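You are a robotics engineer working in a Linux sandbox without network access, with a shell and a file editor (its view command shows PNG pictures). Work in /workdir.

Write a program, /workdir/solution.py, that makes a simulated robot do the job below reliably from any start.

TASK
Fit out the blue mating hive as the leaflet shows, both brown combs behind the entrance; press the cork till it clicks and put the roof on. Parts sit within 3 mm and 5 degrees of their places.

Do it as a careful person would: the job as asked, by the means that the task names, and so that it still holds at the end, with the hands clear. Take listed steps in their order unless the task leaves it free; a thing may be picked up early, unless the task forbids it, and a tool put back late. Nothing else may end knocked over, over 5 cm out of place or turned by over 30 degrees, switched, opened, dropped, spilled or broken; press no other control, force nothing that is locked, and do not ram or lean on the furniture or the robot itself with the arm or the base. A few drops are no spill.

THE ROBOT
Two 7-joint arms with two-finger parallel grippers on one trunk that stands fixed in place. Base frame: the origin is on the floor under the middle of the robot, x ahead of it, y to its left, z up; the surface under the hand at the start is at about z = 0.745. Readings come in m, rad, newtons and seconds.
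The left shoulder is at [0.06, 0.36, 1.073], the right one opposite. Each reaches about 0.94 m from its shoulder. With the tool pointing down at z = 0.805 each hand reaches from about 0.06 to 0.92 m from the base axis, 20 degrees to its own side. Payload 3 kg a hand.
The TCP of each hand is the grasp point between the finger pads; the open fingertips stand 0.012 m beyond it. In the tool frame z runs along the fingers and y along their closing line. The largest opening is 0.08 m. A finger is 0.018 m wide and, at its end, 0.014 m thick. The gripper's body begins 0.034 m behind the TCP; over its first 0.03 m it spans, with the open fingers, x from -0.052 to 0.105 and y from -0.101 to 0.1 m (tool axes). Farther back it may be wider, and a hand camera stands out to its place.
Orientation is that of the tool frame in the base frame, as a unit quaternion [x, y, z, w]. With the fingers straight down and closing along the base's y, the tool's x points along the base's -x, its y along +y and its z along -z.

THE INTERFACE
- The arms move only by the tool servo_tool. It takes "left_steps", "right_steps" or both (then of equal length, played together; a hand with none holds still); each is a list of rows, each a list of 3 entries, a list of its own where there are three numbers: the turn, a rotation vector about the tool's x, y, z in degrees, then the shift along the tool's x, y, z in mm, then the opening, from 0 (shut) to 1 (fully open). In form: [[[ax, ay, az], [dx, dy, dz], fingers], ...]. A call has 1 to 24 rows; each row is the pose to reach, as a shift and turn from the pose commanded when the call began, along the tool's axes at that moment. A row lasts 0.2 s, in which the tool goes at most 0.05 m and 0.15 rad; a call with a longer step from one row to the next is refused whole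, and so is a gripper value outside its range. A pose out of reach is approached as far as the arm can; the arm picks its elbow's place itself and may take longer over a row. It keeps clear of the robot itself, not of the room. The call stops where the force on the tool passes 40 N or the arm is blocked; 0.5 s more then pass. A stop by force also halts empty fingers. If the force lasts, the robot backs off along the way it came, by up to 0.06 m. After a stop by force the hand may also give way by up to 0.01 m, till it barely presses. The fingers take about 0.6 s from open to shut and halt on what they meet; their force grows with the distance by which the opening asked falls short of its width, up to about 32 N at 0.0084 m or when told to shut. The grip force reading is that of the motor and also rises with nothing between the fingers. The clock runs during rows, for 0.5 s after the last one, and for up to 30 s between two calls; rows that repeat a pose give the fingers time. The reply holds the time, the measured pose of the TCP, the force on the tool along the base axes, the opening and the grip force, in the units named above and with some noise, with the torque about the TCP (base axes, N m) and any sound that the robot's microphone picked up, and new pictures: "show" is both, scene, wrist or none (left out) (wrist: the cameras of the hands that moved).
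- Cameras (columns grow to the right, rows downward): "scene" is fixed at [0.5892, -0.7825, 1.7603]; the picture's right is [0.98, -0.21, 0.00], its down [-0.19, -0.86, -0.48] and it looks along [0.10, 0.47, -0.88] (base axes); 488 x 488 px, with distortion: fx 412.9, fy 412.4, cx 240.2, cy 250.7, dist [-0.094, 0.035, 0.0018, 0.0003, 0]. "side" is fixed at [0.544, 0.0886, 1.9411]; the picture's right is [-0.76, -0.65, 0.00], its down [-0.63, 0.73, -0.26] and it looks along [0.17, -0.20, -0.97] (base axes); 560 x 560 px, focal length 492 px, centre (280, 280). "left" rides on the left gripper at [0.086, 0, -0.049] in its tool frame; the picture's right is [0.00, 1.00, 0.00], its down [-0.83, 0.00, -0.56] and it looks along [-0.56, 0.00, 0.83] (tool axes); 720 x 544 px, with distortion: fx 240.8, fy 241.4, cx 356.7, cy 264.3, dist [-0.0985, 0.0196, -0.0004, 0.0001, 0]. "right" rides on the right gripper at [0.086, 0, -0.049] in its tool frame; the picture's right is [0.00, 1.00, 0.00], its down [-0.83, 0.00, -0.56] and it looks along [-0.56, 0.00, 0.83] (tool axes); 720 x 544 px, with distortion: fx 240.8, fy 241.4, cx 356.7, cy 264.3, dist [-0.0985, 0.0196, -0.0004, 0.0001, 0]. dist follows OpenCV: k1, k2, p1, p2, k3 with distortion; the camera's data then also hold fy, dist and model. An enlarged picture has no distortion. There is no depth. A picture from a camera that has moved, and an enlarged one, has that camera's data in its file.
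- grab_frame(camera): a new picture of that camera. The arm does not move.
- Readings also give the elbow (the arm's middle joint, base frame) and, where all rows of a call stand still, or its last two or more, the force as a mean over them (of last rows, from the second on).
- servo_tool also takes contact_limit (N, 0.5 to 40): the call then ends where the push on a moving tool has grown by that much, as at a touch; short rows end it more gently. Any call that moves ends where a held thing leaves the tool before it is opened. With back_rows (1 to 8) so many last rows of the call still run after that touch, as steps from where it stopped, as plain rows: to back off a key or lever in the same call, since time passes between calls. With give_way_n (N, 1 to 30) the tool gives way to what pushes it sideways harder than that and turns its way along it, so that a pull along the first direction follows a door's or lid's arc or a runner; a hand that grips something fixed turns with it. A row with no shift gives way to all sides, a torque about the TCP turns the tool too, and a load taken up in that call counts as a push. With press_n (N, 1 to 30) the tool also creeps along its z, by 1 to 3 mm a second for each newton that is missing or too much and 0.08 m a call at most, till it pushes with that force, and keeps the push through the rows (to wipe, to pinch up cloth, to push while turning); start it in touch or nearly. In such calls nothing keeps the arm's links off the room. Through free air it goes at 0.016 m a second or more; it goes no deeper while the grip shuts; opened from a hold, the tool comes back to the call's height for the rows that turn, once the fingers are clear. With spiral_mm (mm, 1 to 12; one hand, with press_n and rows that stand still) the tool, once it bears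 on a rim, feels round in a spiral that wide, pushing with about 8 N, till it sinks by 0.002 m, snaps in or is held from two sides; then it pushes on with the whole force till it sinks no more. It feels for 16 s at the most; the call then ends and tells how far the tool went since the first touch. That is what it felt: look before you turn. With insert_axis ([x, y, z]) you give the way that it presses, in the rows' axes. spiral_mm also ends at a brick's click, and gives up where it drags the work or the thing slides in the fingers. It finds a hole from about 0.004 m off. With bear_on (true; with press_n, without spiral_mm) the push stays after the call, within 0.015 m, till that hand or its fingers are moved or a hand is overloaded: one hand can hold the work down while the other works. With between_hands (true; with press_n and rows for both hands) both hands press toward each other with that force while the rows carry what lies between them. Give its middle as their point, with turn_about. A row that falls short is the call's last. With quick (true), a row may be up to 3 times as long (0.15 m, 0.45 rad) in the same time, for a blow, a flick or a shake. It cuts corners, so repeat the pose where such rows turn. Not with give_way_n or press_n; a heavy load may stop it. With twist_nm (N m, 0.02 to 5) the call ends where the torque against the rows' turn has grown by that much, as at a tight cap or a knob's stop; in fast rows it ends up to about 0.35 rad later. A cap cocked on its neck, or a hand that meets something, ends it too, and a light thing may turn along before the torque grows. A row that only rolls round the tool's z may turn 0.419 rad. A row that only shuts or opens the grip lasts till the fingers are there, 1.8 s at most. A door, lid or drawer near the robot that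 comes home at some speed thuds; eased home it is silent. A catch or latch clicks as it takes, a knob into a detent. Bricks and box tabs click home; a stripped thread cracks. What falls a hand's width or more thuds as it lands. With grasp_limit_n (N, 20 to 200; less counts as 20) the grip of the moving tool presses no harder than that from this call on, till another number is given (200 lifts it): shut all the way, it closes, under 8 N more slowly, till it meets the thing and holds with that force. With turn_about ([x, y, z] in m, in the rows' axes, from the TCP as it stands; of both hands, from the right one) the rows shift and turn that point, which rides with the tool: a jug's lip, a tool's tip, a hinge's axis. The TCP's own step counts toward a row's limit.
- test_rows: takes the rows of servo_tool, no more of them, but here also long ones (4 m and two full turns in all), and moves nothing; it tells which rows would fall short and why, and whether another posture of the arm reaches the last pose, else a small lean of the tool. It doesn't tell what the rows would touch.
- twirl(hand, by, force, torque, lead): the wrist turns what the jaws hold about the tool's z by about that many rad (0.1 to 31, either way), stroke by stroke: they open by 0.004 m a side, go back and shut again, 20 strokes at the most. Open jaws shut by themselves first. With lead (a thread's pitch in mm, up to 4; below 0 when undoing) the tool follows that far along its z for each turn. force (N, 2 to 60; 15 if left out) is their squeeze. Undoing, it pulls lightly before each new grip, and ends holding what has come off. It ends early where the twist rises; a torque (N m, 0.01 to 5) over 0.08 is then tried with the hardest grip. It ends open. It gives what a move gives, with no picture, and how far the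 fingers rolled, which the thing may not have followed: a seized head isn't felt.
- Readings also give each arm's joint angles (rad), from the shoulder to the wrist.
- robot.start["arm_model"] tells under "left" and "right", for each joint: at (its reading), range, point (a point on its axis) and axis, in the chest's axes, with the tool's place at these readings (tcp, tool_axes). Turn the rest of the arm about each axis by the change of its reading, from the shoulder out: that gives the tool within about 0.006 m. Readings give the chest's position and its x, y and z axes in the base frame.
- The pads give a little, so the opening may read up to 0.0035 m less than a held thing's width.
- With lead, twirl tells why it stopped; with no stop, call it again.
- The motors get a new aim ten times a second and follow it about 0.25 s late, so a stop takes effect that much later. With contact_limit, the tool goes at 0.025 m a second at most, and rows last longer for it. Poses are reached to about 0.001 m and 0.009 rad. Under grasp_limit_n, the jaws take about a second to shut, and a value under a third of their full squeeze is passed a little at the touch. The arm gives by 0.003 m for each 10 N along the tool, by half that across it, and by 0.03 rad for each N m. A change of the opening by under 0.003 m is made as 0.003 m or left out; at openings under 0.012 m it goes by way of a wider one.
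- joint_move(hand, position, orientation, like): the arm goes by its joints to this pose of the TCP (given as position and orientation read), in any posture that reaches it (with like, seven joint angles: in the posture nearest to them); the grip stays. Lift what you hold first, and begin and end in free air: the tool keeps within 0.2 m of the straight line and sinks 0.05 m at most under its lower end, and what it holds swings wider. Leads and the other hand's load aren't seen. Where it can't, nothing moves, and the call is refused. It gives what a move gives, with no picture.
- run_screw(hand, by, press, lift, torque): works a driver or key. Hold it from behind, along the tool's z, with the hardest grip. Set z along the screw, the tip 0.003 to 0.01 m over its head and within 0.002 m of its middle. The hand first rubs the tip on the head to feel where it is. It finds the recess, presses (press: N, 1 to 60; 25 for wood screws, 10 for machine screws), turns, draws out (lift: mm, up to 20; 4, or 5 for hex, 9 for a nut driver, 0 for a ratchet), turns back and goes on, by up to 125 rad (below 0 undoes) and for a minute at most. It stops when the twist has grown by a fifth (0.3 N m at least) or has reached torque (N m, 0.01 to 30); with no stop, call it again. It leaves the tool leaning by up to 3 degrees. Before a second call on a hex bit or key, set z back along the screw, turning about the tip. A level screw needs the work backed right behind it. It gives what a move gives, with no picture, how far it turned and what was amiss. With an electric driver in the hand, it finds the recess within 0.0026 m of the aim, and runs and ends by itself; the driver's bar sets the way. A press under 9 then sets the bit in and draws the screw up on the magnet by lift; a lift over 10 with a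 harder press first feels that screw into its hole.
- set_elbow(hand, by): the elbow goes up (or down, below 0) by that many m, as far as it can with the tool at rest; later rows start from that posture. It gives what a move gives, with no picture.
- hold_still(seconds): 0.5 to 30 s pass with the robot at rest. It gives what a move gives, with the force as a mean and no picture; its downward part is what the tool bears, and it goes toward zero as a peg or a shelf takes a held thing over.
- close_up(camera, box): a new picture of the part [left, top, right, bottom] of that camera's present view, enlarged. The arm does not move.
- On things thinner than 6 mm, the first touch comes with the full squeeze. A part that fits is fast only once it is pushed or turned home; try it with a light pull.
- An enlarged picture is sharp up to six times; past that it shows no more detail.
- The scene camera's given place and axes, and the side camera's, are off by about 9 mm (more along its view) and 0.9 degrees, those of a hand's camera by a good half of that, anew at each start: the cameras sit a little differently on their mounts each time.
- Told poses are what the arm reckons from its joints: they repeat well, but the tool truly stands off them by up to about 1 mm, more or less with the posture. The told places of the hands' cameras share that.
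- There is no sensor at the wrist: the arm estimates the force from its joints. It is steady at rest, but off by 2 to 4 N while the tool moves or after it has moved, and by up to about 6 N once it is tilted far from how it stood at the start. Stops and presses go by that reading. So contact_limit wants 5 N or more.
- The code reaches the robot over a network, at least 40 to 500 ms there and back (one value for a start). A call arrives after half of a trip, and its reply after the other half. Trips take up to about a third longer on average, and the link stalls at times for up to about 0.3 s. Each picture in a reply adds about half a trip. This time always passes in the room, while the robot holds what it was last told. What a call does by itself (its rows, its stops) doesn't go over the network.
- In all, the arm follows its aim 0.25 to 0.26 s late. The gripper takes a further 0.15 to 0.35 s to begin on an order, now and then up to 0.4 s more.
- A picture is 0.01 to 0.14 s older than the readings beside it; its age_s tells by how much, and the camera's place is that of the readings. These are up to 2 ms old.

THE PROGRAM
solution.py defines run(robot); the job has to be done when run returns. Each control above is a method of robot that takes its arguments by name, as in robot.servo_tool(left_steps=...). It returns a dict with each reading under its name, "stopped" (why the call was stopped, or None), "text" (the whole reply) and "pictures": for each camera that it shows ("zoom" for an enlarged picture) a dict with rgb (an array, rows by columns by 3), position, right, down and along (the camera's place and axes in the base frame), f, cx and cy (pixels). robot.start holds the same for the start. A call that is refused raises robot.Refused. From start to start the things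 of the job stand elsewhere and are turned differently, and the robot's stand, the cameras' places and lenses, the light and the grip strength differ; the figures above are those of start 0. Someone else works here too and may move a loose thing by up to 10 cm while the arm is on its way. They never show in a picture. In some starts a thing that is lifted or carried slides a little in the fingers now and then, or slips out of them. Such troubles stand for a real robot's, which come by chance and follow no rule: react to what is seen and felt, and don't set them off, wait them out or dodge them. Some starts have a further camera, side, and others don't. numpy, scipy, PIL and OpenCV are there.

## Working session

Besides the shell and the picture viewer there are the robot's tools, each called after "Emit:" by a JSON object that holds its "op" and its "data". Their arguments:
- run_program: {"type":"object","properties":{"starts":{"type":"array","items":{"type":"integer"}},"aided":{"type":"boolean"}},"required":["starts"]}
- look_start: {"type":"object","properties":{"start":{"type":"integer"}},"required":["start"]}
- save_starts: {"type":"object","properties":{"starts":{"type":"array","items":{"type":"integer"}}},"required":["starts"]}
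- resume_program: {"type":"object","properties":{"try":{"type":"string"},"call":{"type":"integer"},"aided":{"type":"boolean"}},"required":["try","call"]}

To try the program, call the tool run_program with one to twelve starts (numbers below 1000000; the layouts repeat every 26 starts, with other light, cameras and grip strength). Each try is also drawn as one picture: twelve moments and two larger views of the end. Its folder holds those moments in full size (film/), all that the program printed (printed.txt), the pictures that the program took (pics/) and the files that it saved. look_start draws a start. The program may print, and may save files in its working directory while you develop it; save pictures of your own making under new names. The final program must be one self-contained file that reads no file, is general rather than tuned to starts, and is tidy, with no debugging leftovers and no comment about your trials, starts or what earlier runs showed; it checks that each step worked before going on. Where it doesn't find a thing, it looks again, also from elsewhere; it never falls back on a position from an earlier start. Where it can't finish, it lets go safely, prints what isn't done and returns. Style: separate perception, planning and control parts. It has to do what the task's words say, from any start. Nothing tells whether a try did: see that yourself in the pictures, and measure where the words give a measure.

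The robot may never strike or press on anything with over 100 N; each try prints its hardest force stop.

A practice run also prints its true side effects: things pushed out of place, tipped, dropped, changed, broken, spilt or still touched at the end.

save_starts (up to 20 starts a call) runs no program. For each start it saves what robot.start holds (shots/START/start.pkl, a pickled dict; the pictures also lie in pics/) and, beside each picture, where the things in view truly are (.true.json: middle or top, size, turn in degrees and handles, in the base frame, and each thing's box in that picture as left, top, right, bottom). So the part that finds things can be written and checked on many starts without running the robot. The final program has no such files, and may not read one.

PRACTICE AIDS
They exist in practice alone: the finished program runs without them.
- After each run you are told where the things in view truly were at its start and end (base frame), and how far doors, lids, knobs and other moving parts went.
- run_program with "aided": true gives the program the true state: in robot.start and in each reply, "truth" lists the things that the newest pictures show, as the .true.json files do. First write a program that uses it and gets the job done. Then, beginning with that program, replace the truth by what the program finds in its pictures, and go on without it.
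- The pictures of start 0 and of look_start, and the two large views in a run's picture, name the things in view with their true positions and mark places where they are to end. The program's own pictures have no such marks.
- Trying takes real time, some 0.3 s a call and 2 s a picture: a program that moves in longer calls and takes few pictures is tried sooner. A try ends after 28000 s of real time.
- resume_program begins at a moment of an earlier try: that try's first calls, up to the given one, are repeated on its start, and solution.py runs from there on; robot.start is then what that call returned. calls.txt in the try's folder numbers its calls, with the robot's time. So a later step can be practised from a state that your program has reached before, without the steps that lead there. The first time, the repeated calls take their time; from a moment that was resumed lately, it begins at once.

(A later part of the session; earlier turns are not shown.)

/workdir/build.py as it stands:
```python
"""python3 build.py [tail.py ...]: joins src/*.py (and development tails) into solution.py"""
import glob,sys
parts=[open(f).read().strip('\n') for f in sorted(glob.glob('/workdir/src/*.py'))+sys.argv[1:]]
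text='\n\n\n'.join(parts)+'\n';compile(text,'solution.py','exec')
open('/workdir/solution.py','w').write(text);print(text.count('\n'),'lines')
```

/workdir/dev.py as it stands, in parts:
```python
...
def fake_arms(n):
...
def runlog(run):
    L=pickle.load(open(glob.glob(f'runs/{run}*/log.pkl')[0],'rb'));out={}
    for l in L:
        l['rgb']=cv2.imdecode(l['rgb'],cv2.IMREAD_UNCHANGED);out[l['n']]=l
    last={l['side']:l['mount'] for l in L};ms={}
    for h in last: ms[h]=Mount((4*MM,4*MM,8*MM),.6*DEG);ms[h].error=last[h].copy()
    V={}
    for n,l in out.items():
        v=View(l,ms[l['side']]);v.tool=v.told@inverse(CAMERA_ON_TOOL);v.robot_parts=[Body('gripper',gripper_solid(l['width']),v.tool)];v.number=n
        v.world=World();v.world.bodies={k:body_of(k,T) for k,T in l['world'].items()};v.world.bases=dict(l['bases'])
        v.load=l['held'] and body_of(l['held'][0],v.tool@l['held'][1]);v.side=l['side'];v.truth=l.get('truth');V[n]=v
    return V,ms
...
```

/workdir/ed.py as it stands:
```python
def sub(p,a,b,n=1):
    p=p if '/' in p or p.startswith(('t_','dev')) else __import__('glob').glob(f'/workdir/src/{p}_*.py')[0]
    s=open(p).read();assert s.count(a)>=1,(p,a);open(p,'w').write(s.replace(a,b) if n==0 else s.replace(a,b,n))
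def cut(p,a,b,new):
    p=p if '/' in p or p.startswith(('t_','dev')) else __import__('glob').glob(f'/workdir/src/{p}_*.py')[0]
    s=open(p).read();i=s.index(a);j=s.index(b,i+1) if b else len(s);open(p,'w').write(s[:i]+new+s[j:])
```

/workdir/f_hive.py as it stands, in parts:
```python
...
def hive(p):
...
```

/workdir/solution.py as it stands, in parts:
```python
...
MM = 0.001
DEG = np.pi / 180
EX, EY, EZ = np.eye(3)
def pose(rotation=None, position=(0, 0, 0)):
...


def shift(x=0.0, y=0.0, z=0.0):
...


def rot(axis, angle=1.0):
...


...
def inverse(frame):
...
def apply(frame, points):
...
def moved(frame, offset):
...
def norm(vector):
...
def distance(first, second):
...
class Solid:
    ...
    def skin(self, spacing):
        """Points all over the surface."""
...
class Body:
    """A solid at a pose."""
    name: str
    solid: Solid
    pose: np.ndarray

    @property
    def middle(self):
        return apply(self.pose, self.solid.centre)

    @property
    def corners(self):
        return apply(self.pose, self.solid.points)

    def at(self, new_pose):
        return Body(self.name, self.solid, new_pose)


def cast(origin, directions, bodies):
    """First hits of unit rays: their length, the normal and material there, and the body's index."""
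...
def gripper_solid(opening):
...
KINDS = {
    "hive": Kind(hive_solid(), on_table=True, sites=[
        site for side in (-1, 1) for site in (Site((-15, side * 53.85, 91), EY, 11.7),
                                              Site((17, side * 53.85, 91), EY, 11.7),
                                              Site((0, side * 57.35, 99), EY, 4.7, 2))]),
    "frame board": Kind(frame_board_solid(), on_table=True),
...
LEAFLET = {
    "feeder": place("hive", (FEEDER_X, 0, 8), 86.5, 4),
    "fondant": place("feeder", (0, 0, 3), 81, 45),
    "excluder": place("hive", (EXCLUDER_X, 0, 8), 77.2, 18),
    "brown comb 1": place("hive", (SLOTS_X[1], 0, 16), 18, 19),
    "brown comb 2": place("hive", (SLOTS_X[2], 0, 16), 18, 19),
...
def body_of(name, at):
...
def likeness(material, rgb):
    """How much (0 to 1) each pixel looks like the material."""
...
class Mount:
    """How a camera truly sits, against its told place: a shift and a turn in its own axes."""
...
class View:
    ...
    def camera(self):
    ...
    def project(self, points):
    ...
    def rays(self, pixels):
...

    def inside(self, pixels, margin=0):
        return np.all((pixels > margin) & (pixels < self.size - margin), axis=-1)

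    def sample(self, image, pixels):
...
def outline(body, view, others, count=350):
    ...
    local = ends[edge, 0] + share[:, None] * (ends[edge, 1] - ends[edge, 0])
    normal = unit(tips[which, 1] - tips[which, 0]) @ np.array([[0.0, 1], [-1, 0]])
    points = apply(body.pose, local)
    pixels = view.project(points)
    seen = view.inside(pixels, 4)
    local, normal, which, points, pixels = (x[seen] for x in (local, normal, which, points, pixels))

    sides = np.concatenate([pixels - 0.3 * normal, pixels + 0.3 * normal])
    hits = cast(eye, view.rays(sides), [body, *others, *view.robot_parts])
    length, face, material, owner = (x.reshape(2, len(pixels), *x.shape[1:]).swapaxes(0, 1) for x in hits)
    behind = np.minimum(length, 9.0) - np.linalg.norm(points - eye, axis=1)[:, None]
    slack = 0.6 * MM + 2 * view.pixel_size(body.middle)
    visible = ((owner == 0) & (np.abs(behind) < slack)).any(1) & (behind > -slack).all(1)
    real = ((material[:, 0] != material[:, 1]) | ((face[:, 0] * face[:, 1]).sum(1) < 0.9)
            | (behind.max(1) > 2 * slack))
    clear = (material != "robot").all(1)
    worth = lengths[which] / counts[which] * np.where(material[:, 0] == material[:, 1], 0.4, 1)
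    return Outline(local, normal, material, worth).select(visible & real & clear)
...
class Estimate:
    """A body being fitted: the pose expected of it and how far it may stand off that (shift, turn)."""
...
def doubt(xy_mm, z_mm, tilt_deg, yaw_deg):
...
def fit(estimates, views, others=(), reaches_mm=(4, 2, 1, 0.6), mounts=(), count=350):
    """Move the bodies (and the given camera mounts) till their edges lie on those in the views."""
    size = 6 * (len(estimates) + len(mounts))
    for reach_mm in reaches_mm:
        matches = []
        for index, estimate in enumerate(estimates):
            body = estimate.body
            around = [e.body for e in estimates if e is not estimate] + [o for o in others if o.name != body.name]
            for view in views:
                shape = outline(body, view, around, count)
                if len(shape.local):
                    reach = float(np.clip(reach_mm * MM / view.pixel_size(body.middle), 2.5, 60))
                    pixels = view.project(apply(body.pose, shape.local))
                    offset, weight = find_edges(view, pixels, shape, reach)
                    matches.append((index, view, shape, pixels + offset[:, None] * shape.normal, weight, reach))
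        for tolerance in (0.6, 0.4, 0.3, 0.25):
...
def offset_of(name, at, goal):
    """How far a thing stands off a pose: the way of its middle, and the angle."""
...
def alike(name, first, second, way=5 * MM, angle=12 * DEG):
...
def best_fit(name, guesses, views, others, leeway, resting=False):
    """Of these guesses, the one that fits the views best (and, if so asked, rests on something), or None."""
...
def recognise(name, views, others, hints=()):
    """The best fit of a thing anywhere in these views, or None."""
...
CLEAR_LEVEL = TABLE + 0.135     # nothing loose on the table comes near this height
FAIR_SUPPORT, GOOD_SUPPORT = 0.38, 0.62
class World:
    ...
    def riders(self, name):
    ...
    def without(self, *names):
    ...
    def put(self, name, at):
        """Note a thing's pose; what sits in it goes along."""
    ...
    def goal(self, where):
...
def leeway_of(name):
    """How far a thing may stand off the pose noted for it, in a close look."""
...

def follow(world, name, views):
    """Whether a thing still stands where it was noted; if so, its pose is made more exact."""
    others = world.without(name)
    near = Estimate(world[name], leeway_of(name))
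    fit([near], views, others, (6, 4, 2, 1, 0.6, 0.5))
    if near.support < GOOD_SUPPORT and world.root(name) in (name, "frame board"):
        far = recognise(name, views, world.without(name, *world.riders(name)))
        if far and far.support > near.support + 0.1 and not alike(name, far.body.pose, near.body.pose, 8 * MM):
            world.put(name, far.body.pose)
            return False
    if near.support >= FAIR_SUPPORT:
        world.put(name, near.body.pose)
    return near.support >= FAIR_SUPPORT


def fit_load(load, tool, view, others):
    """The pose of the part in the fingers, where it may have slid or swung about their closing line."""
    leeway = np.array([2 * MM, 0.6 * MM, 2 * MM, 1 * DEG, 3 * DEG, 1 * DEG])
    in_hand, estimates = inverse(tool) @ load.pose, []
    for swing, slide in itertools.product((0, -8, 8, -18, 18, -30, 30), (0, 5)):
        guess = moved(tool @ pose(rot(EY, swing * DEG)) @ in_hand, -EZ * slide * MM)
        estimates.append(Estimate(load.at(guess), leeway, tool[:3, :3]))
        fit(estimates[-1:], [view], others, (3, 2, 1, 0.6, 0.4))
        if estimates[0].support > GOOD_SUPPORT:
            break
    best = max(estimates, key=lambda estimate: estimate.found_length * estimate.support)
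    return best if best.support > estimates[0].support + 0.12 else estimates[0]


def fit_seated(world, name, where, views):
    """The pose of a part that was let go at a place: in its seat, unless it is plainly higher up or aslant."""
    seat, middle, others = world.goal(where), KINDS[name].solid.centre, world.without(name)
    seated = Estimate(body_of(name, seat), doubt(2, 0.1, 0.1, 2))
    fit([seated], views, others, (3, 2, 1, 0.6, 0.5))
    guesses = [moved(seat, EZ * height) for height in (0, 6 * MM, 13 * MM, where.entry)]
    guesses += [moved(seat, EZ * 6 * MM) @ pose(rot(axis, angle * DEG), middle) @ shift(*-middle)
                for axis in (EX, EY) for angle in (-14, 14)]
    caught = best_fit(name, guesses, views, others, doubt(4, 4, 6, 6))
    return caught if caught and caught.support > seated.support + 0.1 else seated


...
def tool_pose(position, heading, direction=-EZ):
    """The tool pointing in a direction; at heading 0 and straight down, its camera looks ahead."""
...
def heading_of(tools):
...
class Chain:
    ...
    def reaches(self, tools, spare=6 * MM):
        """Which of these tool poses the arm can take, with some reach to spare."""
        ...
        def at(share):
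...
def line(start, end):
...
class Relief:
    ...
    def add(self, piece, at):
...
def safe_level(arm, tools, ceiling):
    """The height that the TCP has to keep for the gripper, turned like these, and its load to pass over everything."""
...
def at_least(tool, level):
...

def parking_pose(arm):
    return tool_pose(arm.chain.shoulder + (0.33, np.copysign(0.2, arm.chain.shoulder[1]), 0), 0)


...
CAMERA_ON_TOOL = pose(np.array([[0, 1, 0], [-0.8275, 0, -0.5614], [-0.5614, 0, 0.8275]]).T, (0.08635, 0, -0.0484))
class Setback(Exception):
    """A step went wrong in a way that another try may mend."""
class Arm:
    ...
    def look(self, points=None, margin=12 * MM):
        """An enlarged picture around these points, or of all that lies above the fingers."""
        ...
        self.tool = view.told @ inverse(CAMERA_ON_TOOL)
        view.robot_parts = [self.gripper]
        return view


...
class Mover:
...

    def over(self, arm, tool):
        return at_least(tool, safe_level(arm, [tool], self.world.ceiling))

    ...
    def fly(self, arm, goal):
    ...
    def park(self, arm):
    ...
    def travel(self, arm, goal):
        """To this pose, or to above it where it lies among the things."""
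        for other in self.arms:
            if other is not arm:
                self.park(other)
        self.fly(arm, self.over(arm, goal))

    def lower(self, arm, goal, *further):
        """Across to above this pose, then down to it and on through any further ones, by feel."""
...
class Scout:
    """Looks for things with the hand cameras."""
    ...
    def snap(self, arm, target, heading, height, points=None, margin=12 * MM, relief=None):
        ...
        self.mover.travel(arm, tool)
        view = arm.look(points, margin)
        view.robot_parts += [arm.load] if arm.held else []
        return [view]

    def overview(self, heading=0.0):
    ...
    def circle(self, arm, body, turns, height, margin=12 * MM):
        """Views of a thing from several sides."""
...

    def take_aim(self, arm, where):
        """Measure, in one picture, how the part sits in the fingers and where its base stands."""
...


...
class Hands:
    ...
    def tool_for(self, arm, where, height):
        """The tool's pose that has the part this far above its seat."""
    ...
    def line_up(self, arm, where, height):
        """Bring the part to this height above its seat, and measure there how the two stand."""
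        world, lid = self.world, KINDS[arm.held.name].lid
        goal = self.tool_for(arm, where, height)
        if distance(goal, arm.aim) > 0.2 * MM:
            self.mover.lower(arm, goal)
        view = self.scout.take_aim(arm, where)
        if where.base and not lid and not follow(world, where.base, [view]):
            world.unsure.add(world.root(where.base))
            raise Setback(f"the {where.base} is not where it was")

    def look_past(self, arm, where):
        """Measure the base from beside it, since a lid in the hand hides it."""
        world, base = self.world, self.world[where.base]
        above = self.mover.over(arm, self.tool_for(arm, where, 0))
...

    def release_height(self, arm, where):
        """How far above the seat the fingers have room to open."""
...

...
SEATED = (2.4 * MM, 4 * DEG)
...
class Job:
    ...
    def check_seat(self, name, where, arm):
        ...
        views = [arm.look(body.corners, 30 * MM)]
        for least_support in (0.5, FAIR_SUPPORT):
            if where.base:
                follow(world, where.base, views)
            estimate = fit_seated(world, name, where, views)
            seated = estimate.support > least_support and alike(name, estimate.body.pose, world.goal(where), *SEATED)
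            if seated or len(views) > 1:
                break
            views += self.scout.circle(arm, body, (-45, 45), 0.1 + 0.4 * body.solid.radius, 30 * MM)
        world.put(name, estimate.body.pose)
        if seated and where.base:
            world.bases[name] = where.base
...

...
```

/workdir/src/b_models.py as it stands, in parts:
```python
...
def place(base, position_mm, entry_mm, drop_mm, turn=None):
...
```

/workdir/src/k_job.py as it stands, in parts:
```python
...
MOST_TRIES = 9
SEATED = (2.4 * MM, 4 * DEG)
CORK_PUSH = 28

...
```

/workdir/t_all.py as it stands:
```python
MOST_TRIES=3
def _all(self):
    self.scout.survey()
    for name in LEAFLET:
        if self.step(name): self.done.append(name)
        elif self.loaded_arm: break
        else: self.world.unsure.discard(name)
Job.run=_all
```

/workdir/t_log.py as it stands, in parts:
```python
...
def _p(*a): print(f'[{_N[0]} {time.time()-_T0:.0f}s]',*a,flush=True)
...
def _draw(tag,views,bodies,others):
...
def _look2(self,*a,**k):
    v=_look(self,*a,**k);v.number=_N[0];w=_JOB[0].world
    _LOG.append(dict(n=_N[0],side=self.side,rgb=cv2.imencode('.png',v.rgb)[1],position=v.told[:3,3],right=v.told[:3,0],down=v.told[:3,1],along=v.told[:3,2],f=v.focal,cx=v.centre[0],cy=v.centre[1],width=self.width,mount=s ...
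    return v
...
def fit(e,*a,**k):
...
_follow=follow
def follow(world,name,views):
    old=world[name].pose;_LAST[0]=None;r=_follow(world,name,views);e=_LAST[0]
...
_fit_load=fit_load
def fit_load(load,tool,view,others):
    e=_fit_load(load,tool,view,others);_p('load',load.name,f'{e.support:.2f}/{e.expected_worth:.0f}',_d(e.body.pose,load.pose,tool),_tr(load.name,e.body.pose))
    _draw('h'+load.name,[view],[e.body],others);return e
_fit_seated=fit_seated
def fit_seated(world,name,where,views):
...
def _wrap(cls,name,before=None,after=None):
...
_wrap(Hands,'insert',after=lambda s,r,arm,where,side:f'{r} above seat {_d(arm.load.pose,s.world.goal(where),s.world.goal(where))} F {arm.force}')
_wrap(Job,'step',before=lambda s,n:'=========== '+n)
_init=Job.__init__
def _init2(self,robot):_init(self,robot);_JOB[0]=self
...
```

View /workdir/v/m.png

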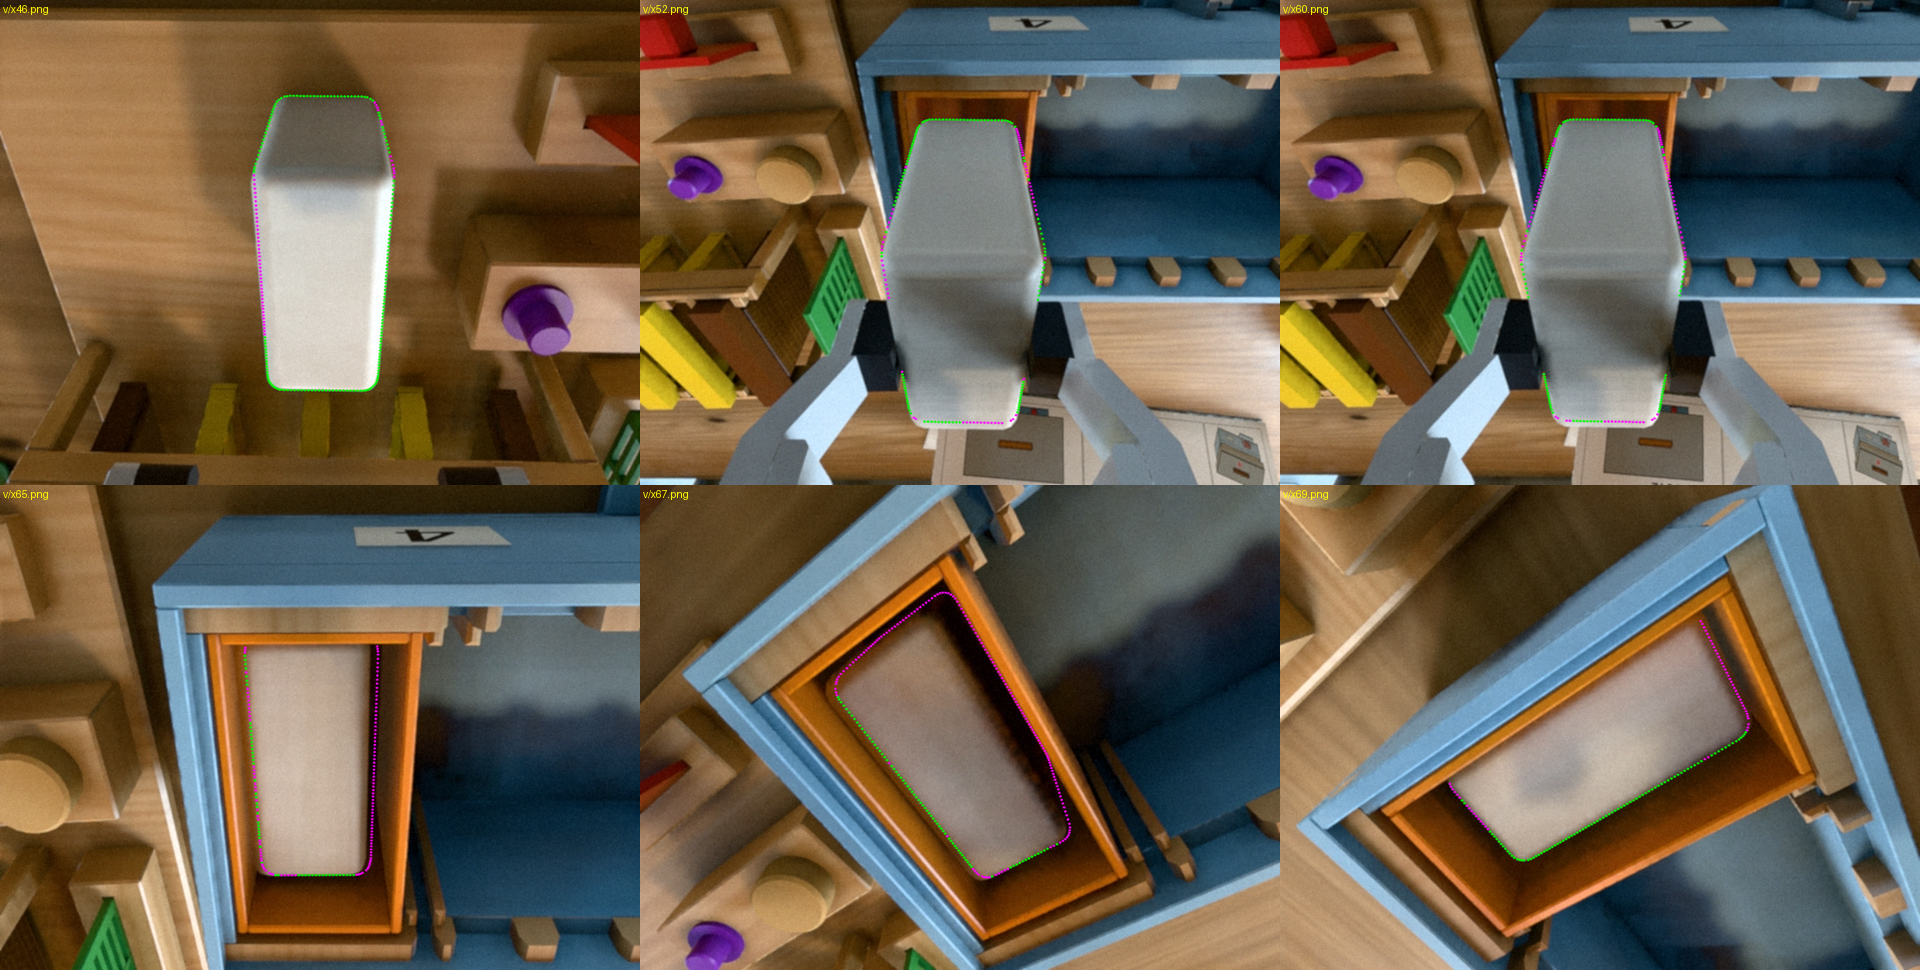

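```bash
cd /workdir; sed -n '1,6p;36,46p' runs/011*/calls.txt | cut -c1-150; python3 - <<'E'
from ed import *
# ---- fitting
sub('c',"""    hits = cast(eye, view.rays(sides), [body, *others, *view.robot_parts])
""","""    hits = view.hits(sides, body, others)
""")
sub('c',"""    def inside(self, pixels, margin=0):""","""    def hits(self, pixels, body, others):
        \"\"\"What these pixels should show, as cast gives it; the body has the index 0.\"\"\"
        around = [other for other in (*others, *self.robot_parts) if other.name != body.name]
        return cast(self.camera[:3, 3], self.rays(pixels), [body, *around])

    def inside(self, pixels, margin=0):""")
sub('c',"""            around = [e.body for e in estimates if e is not estimate] + [o for o in others if o.name != body.name]
            for view in views:
                shape = outline(body, view, around, count)
""","""            for view in views:
                shape = outline(body, view, others, count)
""")
cut('e',"def follow(world",None,'''def follow(world, name, views):
    """Whether a thing still stands where it was noted; if so, its pose is made more exact."""
    near = Estimate(world[name], leeway_of(name))
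    fit([near], views, world.without(name), (6, 4, 2, 1, 0.6, 0.5))
    if near.support < GOOD_SUPPORT and world.root(name) in (name, "frame board"):
        far = recognise(name, views, world.without(name, *world.riders(name)))
        if far and far.support > near.support + 0.1 and not alike(name, far.body.pose, near.body.pose, 8 * MM):
            world.put(name, far.body.pose)
            return False
    if near.support >= FAIR_SUPPORT:
        world.put(name, near.body.pose)
    return near.support >= FAIR_SUPPORT


def follow_base(world, name, views):
    """Like follow, for a thing that others go into and that may itself sit, with some play, in the hive."""
    root = world.root(name)
    if not follow(world, root, views):
        return False
    if name != root:
        estimate = Estimate(world[name], doubt(1, 0.05, 0.05, 0.7))
        fit([estimate], views, world.without(name), (2.5, 1.5, 1, 0.6, 0.5))
        if estimate.support >= FAIR_SUPPORT:
            world.put(name, estimate.body.pose)
    return True


def pin(view, body, others):
    """Move a view's camera a little, so that it agrees with a body's noted pose; tells whether it then does."""
    view.told, view.mount = view.camera, Mount([1.5 * MM] * 3, 0.25 * DEG)
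    estimate = Estimate(body, doubt(0.02, 0.02, 0.01, 0.01))
    fit([estimate], [view], others, (5, 3, 2, 1, 0.7, 0.6), [view.mount])
    return estimate.support >= FAIR_SUPPORT


def fit_load(load, tool, views, others):
    """The pose of the part in the fingers, where it may have slid or swung about their closing line."""
    leeway = np.array([2 * MM, 0.5 * MM, 2.5 * MM, 1 * DEG, 4 * DEG, 1 * DEG])
    in_hand, estimates = inverse(tool) @ load.pose, []
    for swing, slide in itertools.product((0, -8, 8, -18, 18, -30, 30), (0, 7)):
        guess = moved(tool @ pose(rot(EY, swing * DEG)) @ in_hand, -EZ * slide * MM)
        estimates.append(Estimate(load.at(guess), leeway, tool[:3, :3], inverse(in_hand)[:3, 3]))
        fit(estimates[-1:], views, others, (5, 3, 2, 1, 0.6, 0.4))
        if estimates[0].support > GOOD_SUPPORT:
            break
    best = max(estimates, key=lambda estimate: estimate.found_worth * estimate.support)
    return best if best.support > estimates[0].support + 0.1 else estimates[0]


def colour_share(body, views, others):
    """How much of a body's upturned, coloured surface has that colour in the views."""
    colour, values = KINDS[body.name].colour, []
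    for view in views if colour else ():
        pixels = view.project(apply(body.pose, body.solid.skin(3 * MM)))
        _, normal, material, owner = view.hits(pixels, body, others)
        shown = view.inside(pixels) & (owner == 0) & (normal[:, 2] > 0.7) & (material == colour)
        values += list(likeness(colour, view.sample(view.smooth, pixels))[shown])
    return sum(values) / (len(values) + 5)


def fit_seated(world, name, where, views):
    """The pose of a part that was let go at a place: in its seat, unless it is plainly higher up or aslant."""
    seat, middle, others = world.goal(where), KINDS[name].solid.centre, world.without(name)
    seated = Estimate(body_of(name, seat), doubt(2, 0.1, 0.1, 2))
    fit([seated], views, others, (3, 2, 1, 0.6, 0.5))
    guesses = [moved(seat, EZ * height) for height in (0, 6 * MM, 13 * MM, where.entry)]
    guesses += [moved(seat, EZ * 6 * MM) @ pose(rot(axis, angle * DEG), middle) @ shift(*-middle)
                for axis in (EX, EY) for angle in (-14, 14)]
    caught = best_fit(name, guesses, views, others, doubt(4, 4, 6, 6))
    return caught if caught and caught.support > max(seated.support + 0.1, FAIR_SUPPORT) else seated
''')
# ---- room
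sub('g1',"""def parking_pose(arm):""",'''def watches(tool, target):
    """Whether the camera has this point well in view from a distance."""
    seen = apply(inverse(tool @ CAMERA_ON_TOOL), target)
    return 0.33 < seen[2] < 0.6 and abs(seen[0]) < 0.5 * seen[2] and -0.6 * seen[2] < seen[1] < 0.1 * seen[2]


def watching_pose(arm, target, facing, ceiling):
    """A pose on the arm's own side from which it sees the target from low down, best along the facing line."""
    tools, costs = [], []
    for azimuth, way in itertools.product(np.arange(60, 141, 10) * DEG, (0.35, 0.42)):
        heading = np.copysign(azimuth, arm.chain.shoulder[1]) + np.pi
        sight = rot(EZ, heading) @ EX
        tool = tool_pose(np.r_[(target - way * sight)[:2], 0], heading, sight - EZ)
        tools.append(at_least(tool, safe_level(arm, [tool], ceiling + 50 * MM)))
        costs.append(abs(azimuth - 100 * DEG) + 5 * way - 2 * abs(sight @ facing))
    tools = np.array(tools)
    costs = np.where(arm.chain.reaches(tools) & (tools[:, 0, 3] > 0.4), costs, np.inf)
    return tools[costs.argmin()] if np.isfinite(costs.min()) else None


def in_the_way(other, start, goal):
    """Whether an idle arm stands near, or on the wrong side of, the working hand's way."""
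    way = np.linspace(start[:3, 3], goal[:3, 3], 12) - other.aim[:3, 3]
    side = np.sign(other.chain.shoulder[1])
    return np.linalg.norm(way[:, :2], axis=1).min() < 0.26 or (side * way[:, 1]).max() > -0.15


def parking_pose(arm):''')
# ---- arm
sub('h',"""        view.robot_parts = [self.gripper]
""","""        view.robot_parts = self.parts
""")
sub('h','''    @property
    def gripper(self):
        return Body("gripper", gripper_solid(self.width), self.tool)

''','')
sub('h','''    @property
    def holding(self):''','''    @property
    def parts(self):
        return [Body("gripper", gripper_solid(self.width), self.tool), *filter(None, [self.load])]

    @property
    def holding(self):''')
# ---- mover
sub('i',"""        for other in self.arms:
            if other is not arm:
                self.park(other)
        self.fly(arm, self.over(arm, goal))
""","""        if in_the_way(self.other(arm), arm.aim, goal):
            self.park(self.other(arm))
        self.fly(arm, self.over(arm, goal))
""")
sub('i',"""    def over(self, arm, tool):""","""    def other(self, arm):
        return self.arms[arm is self.arms[0]]

    def over(self, arm, tool):""")
sub('i',"""        view = arm.look(points, margin)
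        view.robot_parts += [arm.load] if arm.held else []
        return [view]
""","""        return [arm.look(points, margin)]
""")
cut('i',"    def take_aim(self",None,'''    def side_view(self, arm, root):
        """A list with a view, by the idle arm, of the part in this arm's hand and the thing below it; or with none."""
        other, load = self.mover.other(arm), arm.load
        if not watches(other.aim, load.middle):
            tool = watching_pose(other, load.middle, arm.tool[:3, 1], self.world.ceiling)
            if tool is None:
                return []
            self.mover.fly(other, tool)
        view = other.look(np.vstack([load.corners, self.world[root].corners]), 5 * MM)
        view.robot_parts += arm.parts
        return [view] if pin(view, self.world[root], self.world.without()) else []

    def take_aim(self, arm, where):
        """Measure where the base stands and how the part, now above its seat, sits in the fingers."""
        world, load = self.world, arm.load
        views = [arm.look(np.vstack([load.corners, load.at(world.goal(where)).corners]), 20 * MM)]
        if where.base and not KINDS[load.name].lid:
            self.confirm(where.base, views)
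            views += self.side_view(arm, world.root(where.base))
        load = fit_load(arm.load, arm.tool, views, world.without()).body
        arm.held = load.at(inverse(arm.tool) @ load.pose)

    def confirm(self, base, views):
        if not follow_base(self.world, base, views):
            self.world.unsure.add(self.world.root(base))
            raise Setback(f"the {self.world.root(base)} is not where it was")
''')
cut('j',"        world, lid = self.world, KINDS","    def look_past",'''        goal = self.tool_for(arm, where, height)
        if distance(goal, arm.aim) > 0.2 * MM:
            self.mover.lower(arm, goal)
        self.scout.take_aim(arm, where)

''')
cut('j',"        world, base = self.world, self.world[where.base]","    def release_height",'''        base, views = self.world[where.base], []
        above = self.mover.over(arm, self.tool_for(arm, where, 0))
        sides = np.array([moved(above, side * 0.125 * base.pose[:3, 1]) for side in (-1, 1)])
        for tool in sides[arm.chain.reaches(sides)]:
            self.mover.travel(arm, tool)
            views.append(arm.look(base.corners))
        self.scout.confirm(where.base, views)

''')
cut('k',"        for least_support in (0.5","        world.put(name, estimate.body.pose)",'''        for least_support in (0.5, FAIR_SUPPORT):
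            if where.base:
                follow_base(world, where.base, views)
            estimate = fit_seated(world, name, where, views)
            there = estimate.support > least_support or colour_share(estimate.body, views, world.without()) > 0.75
            seated = there and alike(name, estimate.body.pose, world.goal(where), *SEATED)
            if seated or len(views) > 1:
                break
            views += self.scout.circle(arm, body, (-45, 45), 0.1 + 0.4 * body.solid.radius, 30 * MM)
''')
# ---- log tail
sub('t_log.py',"""def fit_load(load,tool,view,others):
    e=_fit_load(load,tool,view,others)""","""def fit_load(load,tool,views,others):
    e=_fit_load(load,tool,views,others)""")
sub('t_log.py',"_draw('h'+load.name,[view],","_draw('h'+load.name,views,")
sub('t_log.py',"_fit_seated=fit_seated","""_pin=pin
def pin(view,body,others):
    _LAST[0]=None;r=_pin(view,body,others);_p('pin',f'{_LAST[0].support:.2f}',(view.mount.error[:3]/MM).round(1),(view.mount.error[3:]/DEG).round(2));return r
_share=colour_share
def colour_share(body,views,others):
    r=_share(body,views,others);_p('share',body.name,f'{r:.2f}');return r
_fit_seated=fit_seated""")
sub('t_log.py',"_wrap(Job,'step',before=lambda s,n:'=========== '+n)","""_SNAPS={}
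def _snap(job,name):
    w=job.world
    if name not in _SNAPS:
        st={k:v for k,v in job.mover.arms[0].robot.start.items() if k in('arm_model','chest axes','chest position')}
        st['pictures']={a.side:{k:(v.shape if k=='rgb' else v) for k,v in a.lens.items()} for a in job.mover.arms}
        _SNAPS[name]=dict(n=_N[0],start=st,poses={n:b.pose for n,b in w.bodies.items()},bases=dict(w.bases),unsure=set(w.unsure),done=list(job.done),
          arms=[dict(error=a.mount.error.copy(),aim=a.aim,opening=a.opening,reply={k:v for k,v in a.reply.items() if k.startswith(a.side)}) for a in job.mover.arms])
        pickle.dump(_SNAPS,open('snaps.pkl','wb'))
    return '=========== '+name
_wrap(Job,'step',before=_snap)""")
sub('t_log.py',"held=self.held and","other=[(a.tool,a.width,a.held and (a.held.name,a.held.pose)) for a in _JOB[0].mover.arms if a is not self][0],held=self.held and")
sub('dev.py',"v.side=l['side'];","""v.side=l['side'];v.arm_tool=v.tool
        if l.get('other'):
            t,wd,h=l['other'];v.robot_parts.append(Body('gripper',gripper_solid(wd),t))
            if h: v.load=body_of(h[0],t@h[1]);v.arm_tool=t
        if v.load: v.robot_parts.append(v.load)
        """)
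E
cat > mkres.py <<'E'
"""python3 mkres.py RUN STEP [LAST] [more tails]: builds solution.py to resume at that step"""
import sys,glob,pickle,base64,os,json
import numpy as np
run,step=sys.argv[1:3];last=sys.argv[3] if len(sys.argv)>3 else 'roof'
d=glob.glob(f'runs/{run}*')[0];s=pickle.load(open(d+'/snaps.pkl','rb'))[step]
def plain(x):
    if isinstance(x,dict): return {k:plain(v) for k,v in x.items()}
    if isinstance(x,(list,tuple,set)): return [plain(v) for v in x]
    if isinstance(x,np.ndarray): return x.tolist()
    if isinstance(x,np.generic): return x.item()
    return x
open('t_res.py','w').write(f'''
_S={plain(s)!r}
_N[0]=_S['n']
def _init3(self,robot):
    st=dict(_S['start'])
    for a in _S['arms']: st.update(a['reply'])
    for p in st['pictures'].values(): p['rgb']=np.zeros(p['rgb'],np.uint8)
    robot.start=st;_init2(self,robot)
    for a,b in zip(self.mover.arms,_S['arms']): a.mount.error=np.array(b['error']);a.aim=np.array(b['aim']);a.opening=b['opening']
    w=self.world;w.bodies={{n:body_of(n,np.array(T)) for n,T in _S['poses'].items()}};w.bases=dict(_S['bases']);w.unsure=set(_S['unsure']);self.done=list(_S['done'])
Job.__init__=_init3
Scout.survey=lambda self:None
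_names=list(LEAFLET);_todo=_names[_names.index({step!r}):_names.index({last!r})+1]
_step=Job.step
Job.step=lambda self,name:_step(self,name) if name in _todo else True
''')
os.system('python3 build.py t_all.py t_log.py t_res.py '+' '.join(sys.argv[4:]));print('resume',os.path.basename(d),'call',s['n'])
E
cat > s3.py <<'E'
from dev import *
V,ms=runlog('011')
for n in (65,67,69):
    v=V[n];w=v.world;w.put('feeder',V[60].world['feeder'].pose);print(follow_base(w,'feeder',[v]))
    e=fit_seated(w,'fondant',LEAFLET['fondant'],[v]);print(e.support,colour_share(e.body,[v],w.without()),offset_of('fondant',e.body.pose,w.goal(LEAFLET['fondant'])), colour_share(e.body,[V[44]],w.without()),colour_share(w['feeder'],[v],w.without()))
arms=fake_arms(12)
for a in arms:
  for y in (-.04,-.15,-.3,-.45):
    for f in (EX,EY):
        p=np.array([.75,y,.89]);t=watching_pose(a,p,f,CLEAR_LEVEL);print(a.side,y,None if t is None else (t[:3,3].round(2),round(heading_of(t)/DEG),watches(t,p),apply(inverse(t@CAMERA_ON_TOOL),p)))
E
python3 s3.py
```

```text
1 2.3 s servo_tool
2 5.3 s servo_tool
3 5.8 s close_up
4 8.8 s servo_tool
5 9.4 s close_up
6 13.7 s servo_tool
36 125.6 s servo_tool
37 127.0 s servo_tool
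38 128.6 s servo_tool
39 131.4 s servo_tool
40 131.9 s close_up
41 135.2 s servo_tool
42 135.7 s close_up
43 139.8 s servo_tool
44 140.3 s close_up
45 145.3 s servo_tool
46 145.7 s close_up
True
0.16918873216607822 0.7368747 (0.002003815809280739, 0.010366018939244255) 0.0 0.48554683
True
0.07129778601433319 0.72345805 (0.0015603790630163965, 0.007630121725590964) 0.0 0.597842
True
0.43628631160535475 0.9064802 (0.003957736292547297, 0.022046925124348783) 0.0 0.5769417
left -0.04 (array([0.48, 0.18, 0.97]), -40, np.True_, array([0.   , 0.028, 0.448]))
left -0.04 (array([0.69, 0.3 , 0.97]), -80, np.True_, array([0.   , 0.028, 0.448]))
left -0.15 (array([0.48, 0.07, 0.97]), -40, np.True_, array([0.   , 0.028, 0.448]))
left -0.15 (array([0.69, 0.19, 0.97]), -80, np.True_, array([0.   , 0.028, 0.448]))
left -0.3 (array([ 0.48, -0.08,  0.97]), -40, np.True_, array([0.   , 0.028, 0.448]))
left -0.3 (array([0.69, 0.04, 0.97]), -80, np.True_, array([0.   , 0.028, 0.448]))
left -0.45 (array([ 0.48, -0.23,  0.97]), -40, np.True_, array([0.   , 0.028, 0.448]))
left -0.45 (array([ 0.69, -0.11,  0.97]), -80, np.True_, array([0.   , 0.028, 0.448]))
right -0.04 (array([ 0.48, -0.26,  0.97]), 40, np.True_, array([0.   , 0.028, 0.448]))
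right -0.04 (array([ 0.69, -0.38,  0.97]), 80, np.True_, array([0.   , 0.028, 0.448]))
right -0.15 (array([ 0.48, -0.37,  0.97]), 40, np.True_, array([0.   , 0.028, 0.448]))
right -0.15 (array([ 0.69, -0.49,  0.97]), 80, np.True_, array([0.   , 0.028, 0.448]))
right -0.3 (array([ 0.48, -0.52,  0.97]), 40, np.True_, array([0.   , 0.028, 0.448]))
right -0.3 (array([ 0.69, -0.64,  0.97]), 80, np.True_, array([0.   , 0.028, 0.448]))
right -0.45 (array([ 0.48, -0.67,  0.97]), 40, np.True_, array([0.   , 0.028, 0.448]))
right -0.45 (array([ 0.63, -0.78,  0.97]), 70, np.True_, array([0.   , 0.028, 0.448]))
```

```bash
cd /workdir; python3 - <<'E'
from ed import *
sub('g1',"np.arange(60, 141, 10)","np.arange(60, 131, 10)")
sub('g1',"""    costs = np.where(arm.chain.reaches(tools) & (tools[:, 0, 3] > 0.4), costs, np.inf)
""","""    own_side = np.sign(arm.chain.shoulder[1]) * tools[:, 1, 3] > -0.15
    costs = np.where(arm.chain.reaches(tools) & own_side & (tools[:, 0, 3] > 0.45), costs, np.inf)
""")
sub('k',"colour_share(estimate.body, views, world.without()) > 0.75","colour_share(estimate.body, views, world.without()) > 0.5")
sub('k',"alike(name, estimate.body.pose, world.goal(where), *SEATED)","is_down(estimate.body, world.goal(where))")
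sub('k',"SEATED = (2.4 * MM, 4 * DEG)\n","")
sub('e',"def fit_seated(",'''def is_down(body, seat):
    """Whether a part has gone all the way down into a seat, whose walls then hold it in place."""
    level = abs((body.middle - body.at(seat).middle)[2]) < 2.2 * MM
    return level and alike(body.name, body.pose, seat, 6 * MM, 4 * DEG)


def fit_seated(''')
E
python3 build.py t_all.py t_log.py
```

```text
2275 lines
```

Emit:
{"op": "run_program", "data": {"starts": [12], "aided": true}}

```text
start 12: the program ran to its end; ended at 767 s after 299 calls; force stops 0; side effects: hive cell is still touched; picture: runs/012_start12/film.png
truly, at the start (base frame, m): mating hive body middle [0.698, -0.155, 0.795], turned -91.0 degrees; yellow foundation frame middle [0.833, -0.424, 0.804], turned -88.0 degrees; brown comb frame middle [0.838, -0.553, 0.804], turned -88.0 degrees; brown comb frame middle [0.832, -0.381, 0.804], turned -88.0 degrees; yellow foundation frame middle [0.835, -0.467, 0.804], turned -88.0 degrees; yellow foundation frame middle [0.837, -0.51, 0.804], turned -88.0 degrees; queen excluder middle [0.83, -0.328, 0.799], turned -88.0 degrees; hive feeder middle [0.701, -0.548, 0.799], turned -88.0 degrees; bee fondant middle [0.698, -0.468, 0.79], turned -88.0 degrees; entrance gate middle [0.649, -0.367, 0.782], turned -88.0 degrees; inner cover middle [0.709, 0.182, 0.767], turned 79.0 degrees; queen cell holder middle [0.722, -0.392, 0.784], turned -88.0 degrees; hive roof middle [0.925, 0.226, 0.788], turned 100.0 degrees; feed hole cork middle [0.72, -0.337, 0.794], turned -88.0 degrees
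truly, at the end (base frame, m): mating hive body middle [0.699, -0.152, 0.795], turned -92.0 degrees; yellow foundation frame middle [0.711, -0.186, 0.799], turned -92.0 degrees; brown comb frame middle [0.714, -0.091, 0.799], turned -92.0 degrees; brown comb frame middle [0.712, -0.122, 0.799], turned -92.0 degrees; yellow foundation frame middle [0.712, -0.154, 0.799], turned -92.0 degrees; yellow foundation frame middle [0.714, -0.058, 0.799], turned -92.0 degrees; queen excluder middle [0.709, -0.205, 0.795], turned -92.0 degrees; hive feeder middle [0.707, -0.239, 0.795], turned -92.0 degrees; bee fondant middle [0.704, -0.24, 0.79], turned -89.0 degrees; entrance gate middle [0.641, -0.104, 0.779], turned -92.0 degrees; inner cover middle [0.663, 0.196, 0.763], turned 81.0 degrees; queen cell holder middle [0.381, -0.56, 1.046], turned -148.0 degrees; hive roof middle [0.925, 0.226, 0.788], turned 100.0 degrees; feed hole cork middle [0.72, -0.337, 0.794], turned -88.0 degrees
d in row 10 (right hand): the force on the tool changed by as much as was asked; the commanded pose now lies on the row's line, as far along as the tool got F [ 4.7 -0.7 -0.2] z 794.0
[272 1111s] insert -> False above seat [ 3.5 -0.9 36. ] [-0.5  0.2  0.1] F [ 3.7 -0.2 -2.4]
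[274 1115s] follow inner cover True 0.72/386 [-0.4 -0.4 -0. ] [ 0.  -0.   0.4]  true[-0.9 -1.8 -0.5] tilt 5/5
[275 1118s] pin 0.80 [ 0.2 -0.1  0.8] [0.09 0.09 0.09]
[275 1118s] load cell holder 0.81/219 [ 0.6  0.  -0.5] [-0.   0.8  0. ]  true[-0.1 -1.3  1.2] tilt 5/5
[277 1127s]    reply stopped in row 10 (right hand): the force on the tool changed by as much as was asked; the commanded pose now lies on the row's line, as far along as the tool got stopped in row 10 (right hand): the force on the tool changed by as much as was asked; the commanded pose now lies on the row's line, as far along as the tool got F [ 3.3  0.3 -1. ] z 794.0
[278 1130s] insert -> False above seat [ 3.   1.9 34.4] [0.1 0.1 0.1] F [ 2.  -0.6 -1.6]
cell holder: the cell holder did not go in
[279 1133s] from_hand -> r c=0.8 w=13 tcp=[0, -3, 48] lean=27 hd=95 to inner cover lean=26 hd=106
[282 1142s] follow inner cover True 0.77/442 [ 2.1 -0.2 -0.1] [ 0.1  0.1 -0.2]  true[-0.4 -0.8 -0.5] tilt 4/5
[283 1144s] pin 0.75 [ 0.8 -0.1 -0.4] [0.09 0.08 0.07]
[283 1144s] load cell holder 0.75/206 [ 1.7  0.2 -1. ] [-0.1  1.7  0.1]  true[-0.2 -2.2  0.3] tilt 5/5
[285 1156s] follow inner cover True 0.70/519 [ 0.7  0.2 -0.4] [-0.1 -0.3  0.2]  true[-0.4 -0.1 -0.9] tilt 5/5
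[286 1158s] pin 0.79 [ 0.6 -0.5 -0.5] [0.1  0.11 0.27]
[286 1158s] load cell holder 0.84/153 [-1.7 -0.1  1.9] [ 0.2 -2.9 -0.1]  true[-0.1 -1.2 -0.5] tilt 7/5
cell holder: the right arm did not get there: out of reach
[288 1165s] from_hand -> r c=0.8 w=13 tcp=[0, -3, 49] lean=25 hd=106 to inner cover lean=25 hd=106
[291 1173s] follow inner cover True 0.82/437 [-1.  -0.4  1.1] [-0.4  0.5 -0. ]  true[-0.3 -1.1  0.2] tilt 5/5
[292 1175s] pin 0.78 [ 0.5 -0.5 -0.5] [-0.06  0.12 -0.08]
[292 1175s] load cell holder 0.79/136 [ 0.2  0.  -0.3] [ 0.  -0.4 -0. ]  true[-0.3 -1.9 -0.3] tilt 6/5
[294 1185s] follow inner cover True 0.73/577 [-0.4 -0.2  0.1] [-0.2 -0.2 -0.1]  true[-0.2 -1.6  0.2] tilt 5/5
[295 1188s] pin 0.80 [0.5 0.1 0.2] [0.02 0.05 0.17]
[295 1188s] load cell holder 0.79/137 [-1.1 -0.1  0.8] [ 0.1 -0.7 -0.1]  true[-0.2 -0.8  0. ] tilt 6/5
cell holder: the right arm did not get there: out of reach
Not done: inner cover, cell holder, cork, roof
[299 1209s] end
```

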